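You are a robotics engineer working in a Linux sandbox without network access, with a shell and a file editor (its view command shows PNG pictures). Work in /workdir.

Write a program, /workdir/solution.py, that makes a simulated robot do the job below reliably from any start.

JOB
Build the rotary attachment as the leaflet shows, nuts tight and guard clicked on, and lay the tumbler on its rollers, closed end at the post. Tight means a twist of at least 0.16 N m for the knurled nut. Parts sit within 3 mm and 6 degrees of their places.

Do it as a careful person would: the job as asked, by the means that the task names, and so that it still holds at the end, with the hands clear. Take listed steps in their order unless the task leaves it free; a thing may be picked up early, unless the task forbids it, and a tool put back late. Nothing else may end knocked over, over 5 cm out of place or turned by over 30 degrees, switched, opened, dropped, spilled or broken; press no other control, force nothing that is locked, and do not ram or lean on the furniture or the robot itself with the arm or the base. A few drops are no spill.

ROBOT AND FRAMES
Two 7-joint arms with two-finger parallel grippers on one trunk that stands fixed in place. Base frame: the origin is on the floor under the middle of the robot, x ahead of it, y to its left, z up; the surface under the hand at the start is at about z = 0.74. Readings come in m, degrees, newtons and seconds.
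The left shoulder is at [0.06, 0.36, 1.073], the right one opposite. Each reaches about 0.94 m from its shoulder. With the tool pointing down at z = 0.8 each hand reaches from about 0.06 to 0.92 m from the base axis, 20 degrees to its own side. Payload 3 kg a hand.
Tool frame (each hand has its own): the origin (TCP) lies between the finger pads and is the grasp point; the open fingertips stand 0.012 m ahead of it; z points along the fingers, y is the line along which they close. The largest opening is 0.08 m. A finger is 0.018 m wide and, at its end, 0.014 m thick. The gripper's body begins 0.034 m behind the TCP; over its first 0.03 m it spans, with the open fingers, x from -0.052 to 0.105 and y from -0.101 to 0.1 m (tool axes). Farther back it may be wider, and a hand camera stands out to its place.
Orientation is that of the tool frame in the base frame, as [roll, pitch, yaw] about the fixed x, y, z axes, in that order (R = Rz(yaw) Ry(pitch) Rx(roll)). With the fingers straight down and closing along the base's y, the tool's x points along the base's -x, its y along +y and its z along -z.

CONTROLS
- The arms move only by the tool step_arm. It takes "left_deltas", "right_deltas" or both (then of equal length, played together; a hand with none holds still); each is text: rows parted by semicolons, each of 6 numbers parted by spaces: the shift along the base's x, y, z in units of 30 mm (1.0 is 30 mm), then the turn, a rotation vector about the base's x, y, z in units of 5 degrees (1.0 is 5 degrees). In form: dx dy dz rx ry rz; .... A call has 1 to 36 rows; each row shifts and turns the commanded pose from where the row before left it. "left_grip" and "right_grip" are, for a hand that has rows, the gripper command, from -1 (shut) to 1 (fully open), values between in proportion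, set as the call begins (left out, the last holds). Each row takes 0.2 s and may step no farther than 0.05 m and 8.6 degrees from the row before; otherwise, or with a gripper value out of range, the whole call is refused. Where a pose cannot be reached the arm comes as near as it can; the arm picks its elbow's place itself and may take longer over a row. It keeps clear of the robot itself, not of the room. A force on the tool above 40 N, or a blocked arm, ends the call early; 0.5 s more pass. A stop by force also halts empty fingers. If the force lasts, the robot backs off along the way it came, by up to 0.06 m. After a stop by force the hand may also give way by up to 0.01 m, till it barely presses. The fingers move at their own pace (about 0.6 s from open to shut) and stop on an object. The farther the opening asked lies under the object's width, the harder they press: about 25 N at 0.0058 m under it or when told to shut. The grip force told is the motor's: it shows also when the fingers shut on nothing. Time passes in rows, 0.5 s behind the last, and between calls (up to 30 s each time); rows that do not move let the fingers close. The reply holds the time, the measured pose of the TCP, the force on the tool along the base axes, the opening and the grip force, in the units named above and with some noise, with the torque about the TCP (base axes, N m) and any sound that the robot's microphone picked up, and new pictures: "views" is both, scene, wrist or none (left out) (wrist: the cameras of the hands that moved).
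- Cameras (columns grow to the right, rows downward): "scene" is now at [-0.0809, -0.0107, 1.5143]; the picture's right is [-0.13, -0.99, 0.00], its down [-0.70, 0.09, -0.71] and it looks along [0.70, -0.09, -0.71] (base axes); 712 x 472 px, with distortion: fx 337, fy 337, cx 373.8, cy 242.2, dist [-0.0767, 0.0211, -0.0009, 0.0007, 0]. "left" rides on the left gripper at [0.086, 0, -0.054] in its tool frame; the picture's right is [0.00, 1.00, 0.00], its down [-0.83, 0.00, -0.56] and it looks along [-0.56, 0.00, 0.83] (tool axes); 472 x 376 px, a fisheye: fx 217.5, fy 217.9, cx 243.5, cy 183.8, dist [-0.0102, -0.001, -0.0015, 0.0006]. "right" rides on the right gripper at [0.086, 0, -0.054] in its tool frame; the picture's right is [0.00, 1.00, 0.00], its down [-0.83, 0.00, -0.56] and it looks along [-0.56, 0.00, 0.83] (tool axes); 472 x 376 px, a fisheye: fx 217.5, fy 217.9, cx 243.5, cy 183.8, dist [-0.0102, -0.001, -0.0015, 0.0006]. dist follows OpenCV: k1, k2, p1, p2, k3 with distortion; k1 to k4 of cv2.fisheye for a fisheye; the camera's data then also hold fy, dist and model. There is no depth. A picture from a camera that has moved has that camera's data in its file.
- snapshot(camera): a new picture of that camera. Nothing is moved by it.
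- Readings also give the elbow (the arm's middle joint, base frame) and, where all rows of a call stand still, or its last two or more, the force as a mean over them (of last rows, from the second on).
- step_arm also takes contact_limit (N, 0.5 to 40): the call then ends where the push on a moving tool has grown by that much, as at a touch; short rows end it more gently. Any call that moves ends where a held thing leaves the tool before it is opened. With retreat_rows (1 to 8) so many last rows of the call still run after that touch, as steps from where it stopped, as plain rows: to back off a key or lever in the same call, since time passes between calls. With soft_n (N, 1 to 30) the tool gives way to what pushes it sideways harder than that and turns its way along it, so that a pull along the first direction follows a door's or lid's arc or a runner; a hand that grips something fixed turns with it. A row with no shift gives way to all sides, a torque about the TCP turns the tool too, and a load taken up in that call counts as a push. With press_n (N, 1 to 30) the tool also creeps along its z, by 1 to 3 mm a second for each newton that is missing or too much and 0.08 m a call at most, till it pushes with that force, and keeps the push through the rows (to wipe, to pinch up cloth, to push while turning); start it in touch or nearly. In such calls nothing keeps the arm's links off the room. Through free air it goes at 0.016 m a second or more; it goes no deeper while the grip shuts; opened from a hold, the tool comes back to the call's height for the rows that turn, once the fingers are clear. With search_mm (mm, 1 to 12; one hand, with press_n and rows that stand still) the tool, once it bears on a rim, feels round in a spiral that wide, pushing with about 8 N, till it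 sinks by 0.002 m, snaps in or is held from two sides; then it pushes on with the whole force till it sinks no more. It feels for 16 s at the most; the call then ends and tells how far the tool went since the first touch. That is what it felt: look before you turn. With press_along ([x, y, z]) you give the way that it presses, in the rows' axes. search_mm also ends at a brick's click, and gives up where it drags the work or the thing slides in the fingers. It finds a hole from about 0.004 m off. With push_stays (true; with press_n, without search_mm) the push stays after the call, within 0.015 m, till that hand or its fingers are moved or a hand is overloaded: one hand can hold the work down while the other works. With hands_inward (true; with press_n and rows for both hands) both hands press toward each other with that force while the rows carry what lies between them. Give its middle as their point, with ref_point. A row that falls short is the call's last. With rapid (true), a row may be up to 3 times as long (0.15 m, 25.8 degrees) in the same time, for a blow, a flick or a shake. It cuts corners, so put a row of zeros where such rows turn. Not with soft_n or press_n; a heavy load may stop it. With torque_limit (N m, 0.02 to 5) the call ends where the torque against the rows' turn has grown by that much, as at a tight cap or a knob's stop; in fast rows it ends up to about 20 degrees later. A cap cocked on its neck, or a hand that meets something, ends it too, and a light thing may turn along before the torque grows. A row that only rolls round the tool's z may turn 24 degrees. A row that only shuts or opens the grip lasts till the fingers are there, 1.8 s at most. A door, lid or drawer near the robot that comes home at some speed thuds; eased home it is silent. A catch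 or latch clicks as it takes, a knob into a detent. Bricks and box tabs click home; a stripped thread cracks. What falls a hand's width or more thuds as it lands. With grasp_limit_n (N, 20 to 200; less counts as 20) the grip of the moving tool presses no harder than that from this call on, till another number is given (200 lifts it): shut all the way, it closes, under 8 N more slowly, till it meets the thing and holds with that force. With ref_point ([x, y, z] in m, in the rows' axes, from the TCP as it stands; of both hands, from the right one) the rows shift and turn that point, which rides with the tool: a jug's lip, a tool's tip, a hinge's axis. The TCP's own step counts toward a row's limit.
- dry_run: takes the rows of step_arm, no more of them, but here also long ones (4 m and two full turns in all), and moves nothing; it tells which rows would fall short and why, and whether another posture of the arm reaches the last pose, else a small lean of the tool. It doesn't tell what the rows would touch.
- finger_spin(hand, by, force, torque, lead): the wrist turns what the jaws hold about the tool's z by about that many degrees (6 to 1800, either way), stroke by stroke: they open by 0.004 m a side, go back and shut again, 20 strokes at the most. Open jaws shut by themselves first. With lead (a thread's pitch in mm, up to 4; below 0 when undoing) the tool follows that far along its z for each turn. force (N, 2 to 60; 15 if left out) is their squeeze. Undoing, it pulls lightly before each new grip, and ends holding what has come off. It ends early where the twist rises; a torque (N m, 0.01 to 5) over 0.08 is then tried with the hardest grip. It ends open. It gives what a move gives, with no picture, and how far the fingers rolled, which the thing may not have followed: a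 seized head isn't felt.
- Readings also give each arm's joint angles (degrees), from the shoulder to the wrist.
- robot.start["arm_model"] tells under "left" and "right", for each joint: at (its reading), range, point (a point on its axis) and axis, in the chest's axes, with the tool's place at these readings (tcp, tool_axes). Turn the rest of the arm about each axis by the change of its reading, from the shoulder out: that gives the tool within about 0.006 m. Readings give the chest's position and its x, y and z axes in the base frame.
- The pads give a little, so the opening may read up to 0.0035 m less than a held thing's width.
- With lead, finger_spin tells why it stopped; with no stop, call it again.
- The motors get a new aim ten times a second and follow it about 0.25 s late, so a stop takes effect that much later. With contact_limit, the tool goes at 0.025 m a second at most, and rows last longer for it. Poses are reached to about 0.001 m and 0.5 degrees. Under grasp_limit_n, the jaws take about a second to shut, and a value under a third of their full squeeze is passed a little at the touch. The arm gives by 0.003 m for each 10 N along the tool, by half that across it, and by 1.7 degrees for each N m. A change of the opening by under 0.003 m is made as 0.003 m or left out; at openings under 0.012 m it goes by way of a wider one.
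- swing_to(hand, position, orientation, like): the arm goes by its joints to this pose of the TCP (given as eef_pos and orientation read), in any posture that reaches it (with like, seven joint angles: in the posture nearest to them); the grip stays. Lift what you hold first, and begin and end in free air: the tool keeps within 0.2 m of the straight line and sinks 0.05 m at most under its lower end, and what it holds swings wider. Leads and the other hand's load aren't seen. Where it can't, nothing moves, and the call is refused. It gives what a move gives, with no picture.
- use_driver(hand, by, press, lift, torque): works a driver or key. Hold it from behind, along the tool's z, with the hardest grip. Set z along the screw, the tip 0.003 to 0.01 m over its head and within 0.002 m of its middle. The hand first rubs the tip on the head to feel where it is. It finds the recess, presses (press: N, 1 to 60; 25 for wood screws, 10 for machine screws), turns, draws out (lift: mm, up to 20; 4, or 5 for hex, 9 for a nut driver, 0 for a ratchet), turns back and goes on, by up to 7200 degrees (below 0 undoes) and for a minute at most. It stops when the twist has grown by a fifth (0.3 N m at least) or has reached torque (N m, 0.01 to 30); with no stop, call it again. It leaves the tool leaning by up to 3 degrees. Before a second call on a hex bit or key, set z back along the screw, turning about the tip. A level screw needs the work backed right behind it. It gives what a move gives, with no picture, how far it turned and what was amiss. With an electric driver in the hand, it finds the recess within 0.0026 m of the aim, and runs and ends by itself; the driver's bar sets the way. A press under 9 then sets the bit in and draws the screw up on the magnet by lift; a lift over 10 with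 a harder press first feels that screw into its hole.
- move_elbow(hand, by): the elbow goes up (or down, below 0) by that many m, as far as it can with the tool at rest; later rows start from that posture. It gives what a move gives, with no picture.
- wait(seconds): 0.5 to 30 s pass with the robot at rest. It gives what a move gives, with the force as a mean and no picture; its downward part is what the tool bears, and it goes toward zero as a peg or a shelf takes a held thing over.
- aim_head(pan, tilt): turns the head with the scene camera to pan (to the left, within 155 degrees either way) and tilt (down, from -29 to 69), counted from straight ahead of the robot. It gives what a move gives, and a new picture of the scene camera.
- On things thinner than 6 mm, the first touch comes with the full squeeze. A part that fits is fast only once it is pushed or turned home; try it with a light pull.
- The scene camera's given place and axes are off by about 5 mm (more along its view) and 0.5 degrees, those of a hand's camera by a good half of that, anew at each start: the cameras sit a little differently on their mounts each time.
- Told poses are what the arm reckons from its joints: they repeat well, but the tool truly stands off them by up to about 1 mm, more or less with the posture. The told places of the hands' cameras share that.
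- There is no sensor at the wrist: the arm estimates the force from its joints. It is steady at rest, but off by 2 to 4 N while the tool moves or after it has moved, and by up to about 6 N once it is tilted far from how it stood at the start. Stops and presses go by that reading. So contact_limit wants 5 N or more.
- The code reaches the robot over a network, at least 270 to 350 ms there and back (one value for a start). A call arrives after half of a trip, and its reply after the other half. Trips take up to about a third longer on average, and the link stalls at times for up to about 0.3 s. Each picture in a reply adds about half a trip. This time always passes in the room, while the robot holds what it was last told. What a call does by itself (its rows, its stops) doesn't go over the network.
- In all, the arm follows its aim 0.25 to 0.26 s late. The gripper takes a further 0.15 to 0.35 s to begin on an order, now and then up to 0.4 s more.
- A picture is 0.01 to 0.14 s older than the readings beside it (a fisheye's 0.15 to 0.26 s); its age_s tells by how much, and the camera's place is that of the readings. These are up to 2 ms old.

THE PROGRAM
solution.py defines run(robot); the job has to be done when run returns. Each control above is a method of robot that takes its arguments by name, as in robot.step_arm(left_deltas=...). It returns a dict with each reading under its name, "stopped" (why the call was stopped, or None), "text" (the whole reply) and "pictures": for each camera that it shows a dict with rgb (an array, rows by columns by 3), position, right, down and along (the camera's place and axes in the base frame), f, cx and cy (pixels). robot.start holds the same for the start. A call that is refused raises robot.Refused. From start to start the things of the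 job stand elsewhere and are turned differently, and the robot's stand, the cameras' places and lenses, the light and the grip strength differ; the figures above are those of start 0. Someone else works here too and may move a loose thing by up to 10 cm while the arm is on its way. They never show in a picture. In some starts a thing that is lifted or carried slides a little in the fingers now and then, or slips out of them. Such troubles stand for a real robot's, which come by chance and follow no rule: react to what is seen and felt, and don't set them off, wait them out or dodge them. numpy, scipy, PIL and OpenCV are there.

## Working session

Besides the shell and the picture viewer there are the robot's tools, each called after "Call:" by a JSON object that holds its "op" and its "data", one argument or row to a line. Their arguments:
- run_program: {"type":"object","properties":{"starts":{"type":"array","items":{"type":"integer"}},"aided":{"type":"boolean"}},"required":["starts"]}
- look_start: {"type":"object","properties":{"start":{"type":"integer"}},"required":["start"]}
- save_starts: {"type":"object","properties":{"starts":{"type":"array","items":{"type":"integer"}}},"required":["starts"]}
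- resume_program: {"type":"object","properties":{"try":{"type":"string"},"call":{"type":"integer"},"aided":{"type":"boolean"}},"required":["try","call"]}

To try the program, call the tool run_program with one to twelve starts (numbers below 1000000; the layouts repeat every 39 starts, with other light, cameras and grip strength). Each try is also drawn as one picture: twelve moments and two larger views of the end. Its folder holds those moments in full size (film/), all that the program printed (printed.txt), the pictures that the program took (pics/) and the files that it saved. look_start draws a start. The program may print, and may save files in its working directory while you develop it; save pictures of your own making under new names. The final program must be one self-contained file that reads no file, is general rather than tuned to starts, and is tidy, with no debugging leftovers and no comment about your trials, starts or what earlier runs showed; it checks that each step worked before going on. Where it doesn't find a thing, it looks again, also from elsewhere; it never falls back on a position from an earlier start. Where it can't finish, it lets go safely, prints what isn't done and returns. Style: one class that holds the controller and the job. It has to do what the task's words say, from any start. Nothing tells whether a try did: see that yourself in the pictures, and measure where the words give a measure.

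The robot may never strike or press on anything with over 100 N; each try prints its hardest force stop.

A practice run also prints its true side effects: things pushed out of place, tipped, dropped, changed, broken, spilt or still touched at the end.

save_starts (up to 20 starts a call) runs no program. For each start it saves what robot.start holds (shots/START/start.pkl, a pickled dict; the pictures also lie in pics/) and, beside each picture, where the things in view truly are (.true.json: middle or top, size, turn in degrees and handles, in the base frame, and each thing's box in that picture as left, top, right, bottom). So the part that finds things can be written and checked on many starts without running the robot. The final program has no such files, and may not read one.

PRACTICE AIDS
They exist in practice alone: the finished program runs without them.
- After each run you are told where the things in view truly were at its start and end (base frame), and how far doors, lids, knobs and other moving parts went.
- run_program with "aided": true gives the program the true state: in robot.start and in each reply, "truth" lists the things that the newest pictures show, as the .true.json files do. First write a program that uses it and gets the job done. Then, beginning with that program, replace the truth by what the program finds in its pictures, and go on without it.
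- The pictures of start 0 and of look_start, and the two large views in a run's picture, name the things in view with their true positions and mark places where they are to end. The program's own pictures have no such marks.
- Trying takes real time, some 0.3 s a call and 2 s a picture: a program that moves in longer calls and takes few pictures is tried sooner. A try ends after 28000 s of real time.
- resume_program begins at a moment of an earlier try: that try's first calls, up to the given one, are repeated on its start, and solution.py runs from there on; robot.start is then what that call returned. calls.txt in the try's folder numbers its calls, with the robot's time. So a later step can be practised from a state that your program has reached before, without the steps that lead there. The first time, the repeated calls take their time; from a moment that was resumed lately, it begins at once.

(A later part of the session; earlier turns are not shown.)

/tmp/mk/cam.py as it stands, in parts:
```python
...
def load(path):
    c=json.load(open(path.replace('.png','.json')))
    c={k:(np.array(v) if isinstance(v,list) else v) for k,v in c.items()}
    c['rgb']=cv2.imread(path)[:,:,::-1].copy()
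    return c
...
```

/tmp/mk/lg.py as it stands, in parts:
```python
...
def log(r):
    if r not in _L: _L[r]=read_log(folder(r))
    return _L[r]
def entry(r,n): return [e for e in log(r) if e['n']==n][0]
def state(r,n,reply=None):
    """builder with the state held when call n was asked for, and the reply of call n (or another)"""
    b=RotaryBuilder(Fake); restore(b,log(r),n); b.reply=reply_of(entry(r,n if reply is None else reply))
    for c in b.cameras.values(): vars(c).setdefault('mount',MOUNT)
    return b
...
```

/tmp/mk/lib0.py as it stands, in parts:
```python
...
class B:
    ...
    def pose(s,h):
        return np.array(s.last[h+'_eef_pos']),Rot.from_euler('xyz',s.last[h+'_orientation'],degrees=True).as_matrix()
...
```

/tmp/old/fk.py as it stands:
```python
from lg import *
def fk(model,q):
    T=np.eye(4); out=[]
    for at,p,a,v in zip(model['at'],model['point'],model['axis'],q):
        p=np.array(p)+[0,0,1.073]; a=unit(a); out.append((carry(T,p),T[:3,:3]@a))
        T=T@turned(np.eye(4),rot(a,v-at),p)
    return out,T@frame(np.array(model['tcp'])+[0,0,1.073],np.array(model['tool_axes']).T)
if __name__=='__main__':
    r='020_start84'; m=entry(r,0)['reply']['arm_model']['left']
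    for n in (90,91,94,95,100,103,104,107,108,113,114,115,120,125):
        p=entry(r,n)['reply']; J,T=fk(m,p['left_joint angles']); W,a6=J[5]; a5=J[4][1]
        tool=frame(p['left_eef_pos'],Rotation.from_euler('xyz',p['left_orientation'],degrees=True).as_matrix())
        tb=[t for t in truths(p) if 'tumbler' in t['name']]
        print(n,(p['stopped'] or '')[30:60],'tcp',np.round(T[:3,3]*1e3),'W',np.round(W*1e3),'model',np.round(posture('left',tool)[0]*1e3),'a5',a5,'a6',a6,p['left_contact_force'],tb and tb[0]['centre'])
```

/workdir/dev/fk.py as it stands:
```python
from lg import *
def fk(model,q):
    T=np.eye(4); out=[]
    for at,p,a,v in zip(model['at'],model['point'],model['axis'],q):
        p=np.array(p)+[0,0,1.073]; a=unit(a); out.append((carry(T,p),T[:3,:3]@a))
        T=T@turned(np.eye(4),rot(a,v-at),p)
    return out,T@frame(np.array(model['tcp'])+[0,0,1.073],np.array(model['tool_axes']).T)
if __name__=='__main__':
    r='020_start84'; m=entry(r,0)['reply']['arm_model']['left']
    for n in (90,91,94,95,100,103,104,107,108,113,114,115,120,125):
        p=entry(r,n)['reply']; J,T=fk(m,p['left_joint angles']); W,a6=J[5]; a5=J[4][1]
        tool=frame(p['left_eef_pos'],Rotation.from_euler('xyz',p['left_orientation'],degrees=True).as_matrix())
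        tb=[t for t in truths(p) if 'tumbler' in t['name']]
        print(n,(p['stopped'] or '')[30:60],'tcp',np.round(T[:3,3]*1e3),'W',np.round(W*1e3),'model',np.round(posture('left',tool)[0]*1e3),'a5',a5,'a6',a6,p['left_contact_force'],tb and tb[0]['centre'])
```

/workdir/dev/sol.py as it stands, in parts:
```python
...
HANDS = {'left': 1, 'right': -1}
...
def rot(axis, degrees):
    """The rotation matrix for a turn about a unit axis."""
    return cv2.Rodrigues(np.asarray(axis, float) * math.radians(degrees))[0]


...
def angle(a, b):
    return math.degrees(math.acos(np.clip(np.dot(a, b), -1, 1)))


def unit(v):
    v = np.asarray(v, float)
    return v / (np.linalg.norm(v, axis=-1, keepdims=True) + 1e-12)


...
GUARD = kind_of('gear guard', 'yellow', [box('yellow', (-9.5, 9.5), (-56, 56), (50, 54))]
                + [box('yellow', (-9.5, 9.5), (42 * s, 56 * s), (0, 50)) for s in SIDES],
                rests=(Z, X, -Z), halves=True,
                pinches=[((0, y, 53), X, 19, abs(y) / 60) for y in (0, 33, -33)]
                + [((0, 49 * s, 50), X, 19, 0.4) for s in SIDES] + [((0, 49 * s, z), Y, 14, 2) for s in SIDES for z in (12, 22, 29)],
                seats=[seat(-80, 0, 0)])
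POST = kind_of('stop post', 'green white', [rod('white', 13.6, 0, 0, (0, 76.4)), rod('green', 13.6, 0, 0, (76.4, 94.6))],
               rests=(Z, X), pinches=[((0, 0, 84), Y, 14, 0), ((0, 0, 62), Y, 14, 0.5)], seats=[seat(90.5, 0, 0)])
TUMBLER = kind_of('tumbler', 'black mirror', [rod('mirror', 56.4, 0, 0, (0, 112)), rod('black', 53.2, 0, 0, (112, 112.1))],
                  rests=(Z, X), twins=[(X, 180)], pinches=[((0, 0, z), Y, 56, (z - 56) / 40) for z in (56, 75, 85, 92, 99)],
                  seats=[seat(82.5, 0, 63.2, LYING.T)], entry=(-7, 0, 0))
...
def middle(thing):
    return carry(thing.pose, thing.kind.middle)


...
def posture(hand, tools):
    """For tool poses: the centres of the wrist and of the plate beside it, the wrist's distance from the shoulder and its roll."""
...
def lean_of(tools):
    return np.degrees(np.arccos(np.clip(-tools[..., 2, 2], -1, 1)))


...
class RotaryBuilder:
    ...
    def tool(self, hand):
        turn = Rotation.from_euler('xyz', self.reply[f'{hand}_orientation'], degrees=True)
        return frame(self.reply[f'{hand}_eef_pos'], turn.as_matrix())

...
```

```bash
cd /workdir/dev && cat > j2.py <<'EOF'
from lg import *
from fk import fk
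rows=pickle.load(open('/tmp/joints.pkl','rb'))
m=entry('026_start182',0)['reply']['arm_model']
# forearm axis against the shoulder-wrist line as a function of the stretch
out=[]
for r in rows:
    J,T=fk(m[r[2]],r[4]); S=np.array([.06,.36*HANDS[r[2]],1.073]); W=J[5][0]; f=-J[4][1]
    out.append((np.linalg.norm(W-S),angle(f,W-S)))
out=np.array(out)
for s in np.arange(.3,.73,.04):
    k=abs(out[:,0]-s)<.005; print('%.2f %.1f'%(s,out[k,1].mean()) if k.any() else '',end=' | ')
print()
def bend(hand,tool):
    S=np.array([.06,.36*HANDS[hand],1.073]); along=tool[:3,2]; W=posture(hand,tool)[0][0]; d=W-S; s=np.linalg.norm(d)
    dip=np.arccos(np.clip((s*s+.393**2-.327**2)/(2*s*.393),-1,1))+math.radians(12)
    side=unit(np.cross(Z,d)); f=rot(side,math.degrees(dip))@d/s
    return np.degrees(np.arcsin(along@np.cross(side,f))),np.degrees(np.arcsin(along@side))
if __name__=='__main__':
    E=[]
    for r in rows:
        a,b=bend(r[2],r[3]); j5,j6=r[4][4:6]
        E.append((a,b,j5,j6,lean_of(r[3]),r[4][2]))
    E=np.array(E); k=(abs(E[:,2])<15)&(abs(E[:,5])<10)
    print('in-plane model - j6',np.percentile(E[k,0]-E[k,3],[1,10,50,90,99]).round(1))
    for lo in range(-50,40,10):
        k=(E[:,0]>=lo)&(E[:,0]<lo+10); print(lo,k.sum(),'flipped',(abs(E[k,2])>100).sum(),'j6<0',(E[k,3]<0).sum(),'lateral',np.percentile(abs(E[k,1]),[10,50,90]).round() if k.any() else '')
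    seen=set()
    for r,e in zip(rows,E):
        if e[0]<8 and r[5].endswith(('take>grip','lower>move','put_away>move')) and (r[0],r[5],round(e[0])) not in seen:
            seen.add((r[0],r[5],round(e[0]))); print(r[0][-3:],r[1],r[2][0],np.round(r[3][:3,3]*1e3).astype(int),'lean %.0f bend %.0f %.0f'%(e[4],e[0],e[1]),np.round(r[4]).astype(int),r[5][-9:])
EOF
python j2.py | cut -c1-200 | head -90
```

```text
 | 0.34 81.4 | 0.38 85.6 | 0.42 79.8 | 0.46 77.4 | 0.50 79.0 | 0.54 79.7 | 0.58 84.9 | 0.62 83.1 | 0.66 79.7 | 0.70 80.4 | 
in-plane model - j6 [-2.2 -0.5  0.1  0.4  0.6]
-50 1 flipped 1 j6<0 0 lateral [17. 17. 17.]
-40 55 flipped 46 j6<0 9 lateral [ 0.  2. 20.]
-30 121 flipped 48 j6<0 75 lateral [ 2. 17. 36.]
-20 107 flipped 31 j6<0 69 lateral [ 3. 11. 29.]
-10 119 flipped 2 j6<0 72 lateral [ 2.  7. 24.]
0 187 flipped 0 j6<0 2 lateral [ 2. 11. 23.]
10 470 flipped 8 j6<0 0 lateral [ 1.  8. 21.]
20 1085 flipped 0 j6<0 0 lateral [ 0.  6. 24.]
30 2045 flipped 4 j6<0 0 lateral [ 0.  3. 17.]
120 13 l [590 266 774] lean 15 bend -1 -2 [  4  30   4 136  -6  -1  -3] take>grip
120 264 r [ 607 -230  786] lean 42 bend -17 -28 [  26   31  -11  125 -105   24   56] away>move
120 276 r [ 639 -237  786] lean 42 bend -25 16 [ -7  36  21 116 129  11 -68] away>move
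120 474 l [608 286 841] lean 53 bend -37 2 [-124  -29  135  134  157   32 -144] take>grip
123 88 l [918 366 787] lean 53 bend -1 12 [ 11  75 -26  59 -52   0 -95] take>grip
123 94 l [765 265 801] lean 53 bend -24 5 [  30   55  -21  110   12  -32 -163] ower>move
123 161 l [642 252 766] lean 15 bend 5 3 [  3  36   4 123 -34   7  38] take>grip
123 248 l [621 116 766] lean 30 bend -12 11 [ 23  40  -5 113 -96   7 115] away>move
123 390 r [602 140 769] lean 56 bend -11 -37 [ 61  55 -18  90 -90  28 -44] away>move
123 411 r [736 -26 778] lean 64 bend 6 60 [ 6 62 15 77 70 53 50] away>move
123 429 r [606  43 780] lean 64 bend -27 -36 [  51   45   -9  106 -118   40  -24] away>move
123 493 l [639 178 761] lean 23 bend 1 13 [ 43  42 -24 123 -10   2  57] take>grip
123 562 l [ 635 -104  759] lean 45 bend -19 3 [  53   59  -15  100    2  -22 -163] take>grip
123 567 l [606 129 779] lean 34 bend -18 12 [ 67  49 -32 112 120  -1 -71] away>move
123 643 r [692  56 762] lean 30 bend 2 4 [ 22  57  11  92 -22   3   6] take>grip
123 647 r [606  44 778] lean 60 bend -24 -34 [  53   46  -13  105 -115   34  -26] away>move
124 41 l [687 389 776] lean 30 bend -13 6 [ 12  41 -11 124  13 -13   8] take>grip
124 132 l [638 245 767] lean 23 bend -8 3 [ 20  37  -8 129  -2  -8  15] take>grip
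124 218 l [610 116 764] lean 30 bend -14 12 [ 37  41 -20 113 -98  -1 -56] away>move
124 408 l [610 416 841] lean 52 bend -36 3 [  35   26  -38  133  160   30 -150] take>grip
125 89 l [621 154 791] lean 57 bend -34 -1 [ 82  58 -56 126 164  44  59] away>move
125 228 l [579  92 757] lean 15 bend 5 7 [ 41  37 -12 126  -2   5  34] take>grip
125 294 l [590 159 760] lean 13 bend 5 2 [ 22  34  -2 129  -9   4  22] take>grip
125 297 l [622 164 763] lean 30 bend -16 9 [  22   39   -9  113 -108    2  -56] away>move
125 414 l [835 478 840] lean 53 bend 7 42 [ 12  54 -21  82 -60  33 112] take>grip
132 339 l [611 276 833] lean 60 bend -30 -35 [ 120  -61 -132  138  -44  -28  -39] take>grip
133 74 l [744 262 784] lean 30 bend -2 -11 [-14  48  21 110  -9  -2 -24] away>move
133 144 l [642 115 764] lean 23 bend -3 -3 [ 12  42   6 119 -30  -2  16] take>grip
142 59 l [774  -7 785] lean 37 bend 8 18 [  35   60  -11   77  -45   16 -104] ower>move
142 119 l [643 252 767] lean 23 bend -7 4 [ 20  37  -9 128  -3  -8  17] take>grip
144 15 l [659 222 776] lean 23 bend 3 -14 [ -8  39  22 122  20   5 -63] take>grip
149 339 l [609 272 841] lean 52 bend -36 4 [-120  -31  133  133  158   31 -142] take>grip
154 15 l [673 277 776] lean 23 bend 3 13 [ 29  40 -22 121 -15   4  56] take>grip
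154 499 r [ 628 -260  758] lean 30 bend 6 27 [-16  39  24 122  50  17  64] take>grip
154 506 r [ 669 -109  828] lean 60 bend -23 35 [   5   36   13  113  113   35 -151] away>move
154 528 l [906 319 836] lean 52 bend -11 -1 [  6  65  -1  75  19 -12 -14] take>grip
155 34 l [555 300 774] lean 15 bend 2 -11 [-22  29  25 141   5   2 -57] take>grip
155 285 l [ 630 -126  841] lean 53 bend -24 2 [ 36  50   3 105  -7 -28   0] take>grip
160 24 l [596 262 768] lean 15 bend 7 11 [ 28  32 -17 132 -20   8  70] take>grip
161 443 l [898 289 834] lean 60 bend -1 -37 [ -14   65   26   68   66   25 -113] take>grip
162 146 l [918 366 787] lean 53 bend -1 11 [ 12  75 -28  60 -48  -1 -98] take>grip
162 266 l [641 250 767] lean 15 bend 4 3 [ 16  36  -5 125  -2   4  14] take>grip
162 343 l [622 117 766] lean 30 bend -17 4 [ 36  42 -14 126  -8 -17  22] away>move
163 41 l [687 389 775] lean 30 bend -13 7 [ 13  42 -11 123  20 -13   2] take>grip
163 237 l [638 246 766] lean 22 bend -7 4 [ 20  37  -8 129   5  -8   8] take>grip
163 355 l [637 121 762] lean 23 bend 4 -14 [  6  41  18 118  30   6 -71] take>grip
163 530 l [620 415 841] lean 53 bend -36 4 [  93  -70 -112  133 -155   36   90] take>grip
164 100 l [621 155 769] lean 49 bend -34 -2 [ 37  37 -16 119 157  28  25] away>move
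164 113 l [733 152 792] lean 28 bend 1 8 [ 42  49 -21 105  34   3  -3] away>move
164 216 l [669 356 770] lean 25 bend -9 0 [  1  39   3 125  20  -9 -17] away>move
164 279 l [579  94 757] lean 15 bend 5 7 [ 46  38 -16 126  10   5  24] take>grip
164 374 l [589 159 761] lean 18 bend -4 4 [ 29  35  -8 132 -10  -4  26] take>grip
165 386 l [655 185 780] lean 41 bend -27 -6 [ -5  45  17 127  -9 -29 -16] away>move
165 458 l [874 225 834] lean 60 bend -7 -1 [ -5  66  22  82   2 -26 -25] take>grip
166 51 l [637 478 777] lean 15 bend 7 7 [  4  35 -14 126   1   7  31] take>grip
166 62 l [686 152 794] lean 23 bend 5 7 [   4   41   12  110  -58   14 -114] away>move
166 444 r [556  80 783] lean 63 bend -23 -41 [  62   44  -15  108 -110   40  -24] away>move
166 462 l [569 178 772] lean 22 bend -11 4 [ 36  35 -25 130 -65 -12 -94] take>grip
166 506 l [557 190 783] lean 63 bend -51 16 [  12   29   12  140 -153   55  -12] away>move
167 87 l [642 508 766] lean 52 bend -28 28 [ -10   37   -1  119 -123   36  -25] take>grip
167 89 l [705 128 783] lean 38 bend -13 11 [   5   46   12  101 -106   16  -68] away>move
167 355 r [ 550 -129  796] lean 23 bend -3 13 [ -6  31  31 137  24  -2 -64] take>grip
167 359 r [640 -40 796] lean 23 bend 7 -11 [ 50  42 -20 114   0   8  36] away>move
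168 37 l [567  57 776] lean 22 bend 1 -13 [ 10  37  22 126  29   3 -69] take>grip
168 129 l [615 320 764] lean 23 bend -13 2 [  5  35   4 134  26 -13 -19] away>move
169 221 l [652 280 786] lean 42 bend -33 2 [ 151  -41 -148  118 -143   22   39] away>move
169 564 l [ 786 -116  835] lean 53 bend 1 12 [ 51  71 -31  66 -18  -1  55] take>grip
170 53 l [625 152 777] lean 15 bend 7 -3 [  8  36  10 123 -15   7   0] away>move
170 400 r [606  91 774] lean 56 bend -16 -34 [  56   50  -15   97 -102   29  -36] away>move
170 423 l [666  91 780] lean 60 bend -33 20 [  76   73  -47  118   18  -32 -128] away>move
170 489 l [767  78 843] lean 60 bend -18 -26 [  11   47   12   91  111   25 -139] ower>move
170 497 l [829 -26 841] lean 53 bend -2 6 [ 43  69 -24  71   4  -7  24] take>grip
171 163 l [623 205 768] lean 30 bend -4 -22 [  -2   37   20  121   72   11 -119] away>move
172 399 l [611 368 841] lean 53 bend -37 -8 [  46   29  -45  136  145   38 -142] take>grip
173 217 r [562 -50 764] lean 30 bend 8 -27 [ 41  37  -7 118 -62  26 -57] away>move
173 331 r [ 872 -364  834] lean 67 bend -22 13 [-25  72  27  81 -31 -30  -9] take>grip
174 58 l [644 260 771] lean 23 bend -7 2 [ 16  36  -5 129   4  -8   6] take>grip
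174 79 l [590 312 771] lean 22 bend -4 15 [ -2  30   3 129 -81  14 113] take>grip
174 81 l [598 178 771] lean 23 bend -9 -4 [ -8  38  15 122 -82   0  55] away>move
```

```bash
cd /workdir && for s in 172 173 174 175 176 177 178 179 180 181 182 183; do echo -n "$s: "; grep -h " take " runs/026_start$s/trace.txt | awk '{k=$4; if(k=="bearing"||k=="keeper"||k=="knurled"||k=="gear"||k=="stop"){k=$5; t=$7; h=$6} else {t=$6; h=$5}; printf "%s%s%s ", substr(k,1,3), (t=="final"?"":(t=="hop"?"*":"~")), ""}'; echo; done; cd dev; python - <<'EOF'
from lg import *
for s in range(172,184):
    r='026_start%d'%s; out=[]
    for e in log(r):
        if e['stack'].endswith('put_away>move'):
            b=state(r,e['n'])
            if b.held and b.held.kind in (TUMBLER,POST,GUARD): out.append('%d %s %s'%(e['n'],b.held.kind.name[-5:],np.round(middle(b.held)[:2]*1e3).astype(int)))
    b=state(r,30); ys=np.nonzero(b.desk.any(0))[0]; xs=np.nonzero(b.desk.any(1))[0]
    print(s,'base',np.round(b.base.pose[:2,3]*1e3).astype(int),'desk',300+xs[[0,-1]],ys[[0,-1]]-700,out)
EOF
```

```text
172: blo blo blo* blo* blo* pos* tum* blo tum* blo mot~ mot~ mot~ mot rol rol bar nut* bar nut nut gua pos tum 
173: blo blo blo* tum* blo blo mot rol rol bar bar nut nut* nut gua pos tum 
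174: blo blo blo blo* blo blo* tum* blo mot* mot mot rol rol bar bar nut nut gua pos tum 
175: blo blo blo* tum* blo blo* blo~ blo mot* mot rol rol bar bar nut nut gua pos tum 
176: blo blo tum* blo blo mot mot rol rol bar bar nut nut* nut* nut gua pos tum 
177: blo blo blo blo tum* blo blo mot* mot rol* rol rol bar bar nut nut gua pos tum 
178: blo blo tum* blo blo mot rol rol bar bar nut nut* nut gua pos pos tum 
179: blo blo blo blo* blo pos* blo* blo mot tum* rol rol bar bar bar nut nut gua pos tum tum tum tum 
180: blo blo blo blo blo~ bar* blo* blo mot rol rol bar bar nut nut gua pos tum 
181: blo blo tum* blo blo blo mot rol rol bar bar nut pos* nut gua pos 
182: blo blo blo blo blo mot rol rol bar bar nut tum* nut* nut gua pos tum tum tum 
183: blo blo tum* blo blo* tum* blo* blo mot* mot rol rol bar bar nut nut gua pos tum 
172 base [803  74] desk [ 577 1077] [-295  401] ['57  post [722 344]', '66 mbler [ 735 -124]', '88 mbler [614 368]']
173 base [748 -45] desk [ 525 1033] [-395  305] ['44 mbler [ 877 -365]']
174 base [728 -39] desk [ 525 1033] [-395  305] ['92 mbler [ 842 -353]']
175 base [746 134] desk [ 525 1033] [-243  453] ['41 mbler [782 356]']
176 base [740 171] desk [ 525 1029] [-195  505] ['35 mbler [782 416]']
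177 base [748 128] desk [ 525 1029] [-295  405] ['80 mbler [ 710 -112]']
178 base [746 -21] desk [ 529 1029] [-395  301] ['34 mbler [ 843 -353]']
179 base [757   7] desk [ 529 1029] [-343  353] ['74  post [ 842 -268]', '125 mbler [711 285]', '368 mbler [686 188]', '388 mbler [686 188]']
180 base [731  74] desk [ 525 1029] [-295  405] []
181 base [793 111] desk [ 577 1081] [-243  453] ['33 mbler [914 296]', '201  post [ 746 -172]']
182 base [758  78] desk [ 525 1033] [-295  405] ['222 mbler [674 320]']
183 base [802 -20] desk [ 577 1077] [-391  301] ['38 mbler [626 224]', '78 mbler [806 212]']
```

```bash
cd /workdir; ls; wc -l parts/*.py; cat build.sh
```

```text
build.sh
dev
parts
pics
runs
shots
solution.py
src
start0
   200 parts/a_geom.py
   137 parts/b_parts.py
   449 parts/c_vision.py
   520 parts/d_plan.py
   629 parts/e_job.py
   343 parts/f_job.py
  2278 total
#!/bin/sh
# ./build.sh            -> dev/sol.py (with dev layer)
# ./build.sh go [extra] -> also solution.py with dev layer (+ extra line);  ./build.sh final -> clean solution.py
cd /workdir && cat parts/[a-y]_*.py dev/z_dev.py > dev/sol.py
if [ "$1" = "go" ]; then cp dev/sol.py solution.py; echo "$2" >> solution.py; fi
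if [ "$1" = "final" ]; then cat parts/[a-y]_*.py > solution.py; fi
Run 018 (aided 1,7,8,15,16,37): 1,16 ok. Found: neighbour's grey parts beyond yellow tape missed by carve; nut stroke pivot drift drags base; sight_base fallback weak; tumbler q low (mirror/table edges); false 5deg slide on end-on block; far blocks need rough grasps; rollers in 37 need closing tilt. dev/v9.py = height map picture, v10.py stroke misses
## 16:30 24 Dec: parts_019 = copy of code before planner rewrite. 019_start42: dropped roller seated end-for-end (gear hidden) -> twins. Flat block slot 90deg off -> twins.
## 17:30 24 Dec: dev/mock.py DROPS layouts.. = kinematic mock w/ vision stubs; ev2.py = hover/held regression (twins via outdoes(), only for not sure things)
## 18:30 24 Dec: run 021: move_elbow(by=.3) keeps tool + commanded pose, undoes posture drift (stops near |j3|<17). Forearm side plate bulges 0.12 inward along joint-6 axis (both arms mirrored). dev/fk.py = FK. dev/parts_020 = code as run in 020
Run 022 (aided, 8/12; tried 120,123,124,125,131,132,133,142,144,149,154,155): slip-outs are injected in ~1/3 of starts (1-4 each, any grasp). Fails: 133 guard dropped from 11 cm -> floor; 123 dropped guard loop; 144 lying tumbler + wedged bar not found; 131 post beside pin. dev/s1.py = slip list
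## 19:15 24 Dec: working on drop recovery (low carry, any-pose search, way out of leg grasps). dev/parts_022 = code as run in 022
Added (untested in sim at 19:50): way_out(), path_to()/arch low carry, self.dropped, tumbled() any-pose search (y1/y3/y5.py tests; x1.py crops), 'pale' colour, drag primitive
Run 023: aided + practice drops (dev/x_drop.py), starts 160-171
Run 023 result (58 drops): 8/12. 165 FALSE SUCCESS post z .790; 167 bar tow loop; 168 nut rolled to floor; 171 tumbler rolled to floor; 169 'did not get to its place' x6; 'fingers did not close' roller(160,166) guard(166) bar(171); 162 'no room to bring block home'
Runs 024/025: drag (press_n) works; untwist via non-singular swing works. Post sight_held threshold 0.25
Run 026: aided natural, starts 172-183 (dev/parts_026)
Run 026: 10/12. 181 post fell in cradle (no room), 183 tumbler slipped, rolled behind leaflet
```

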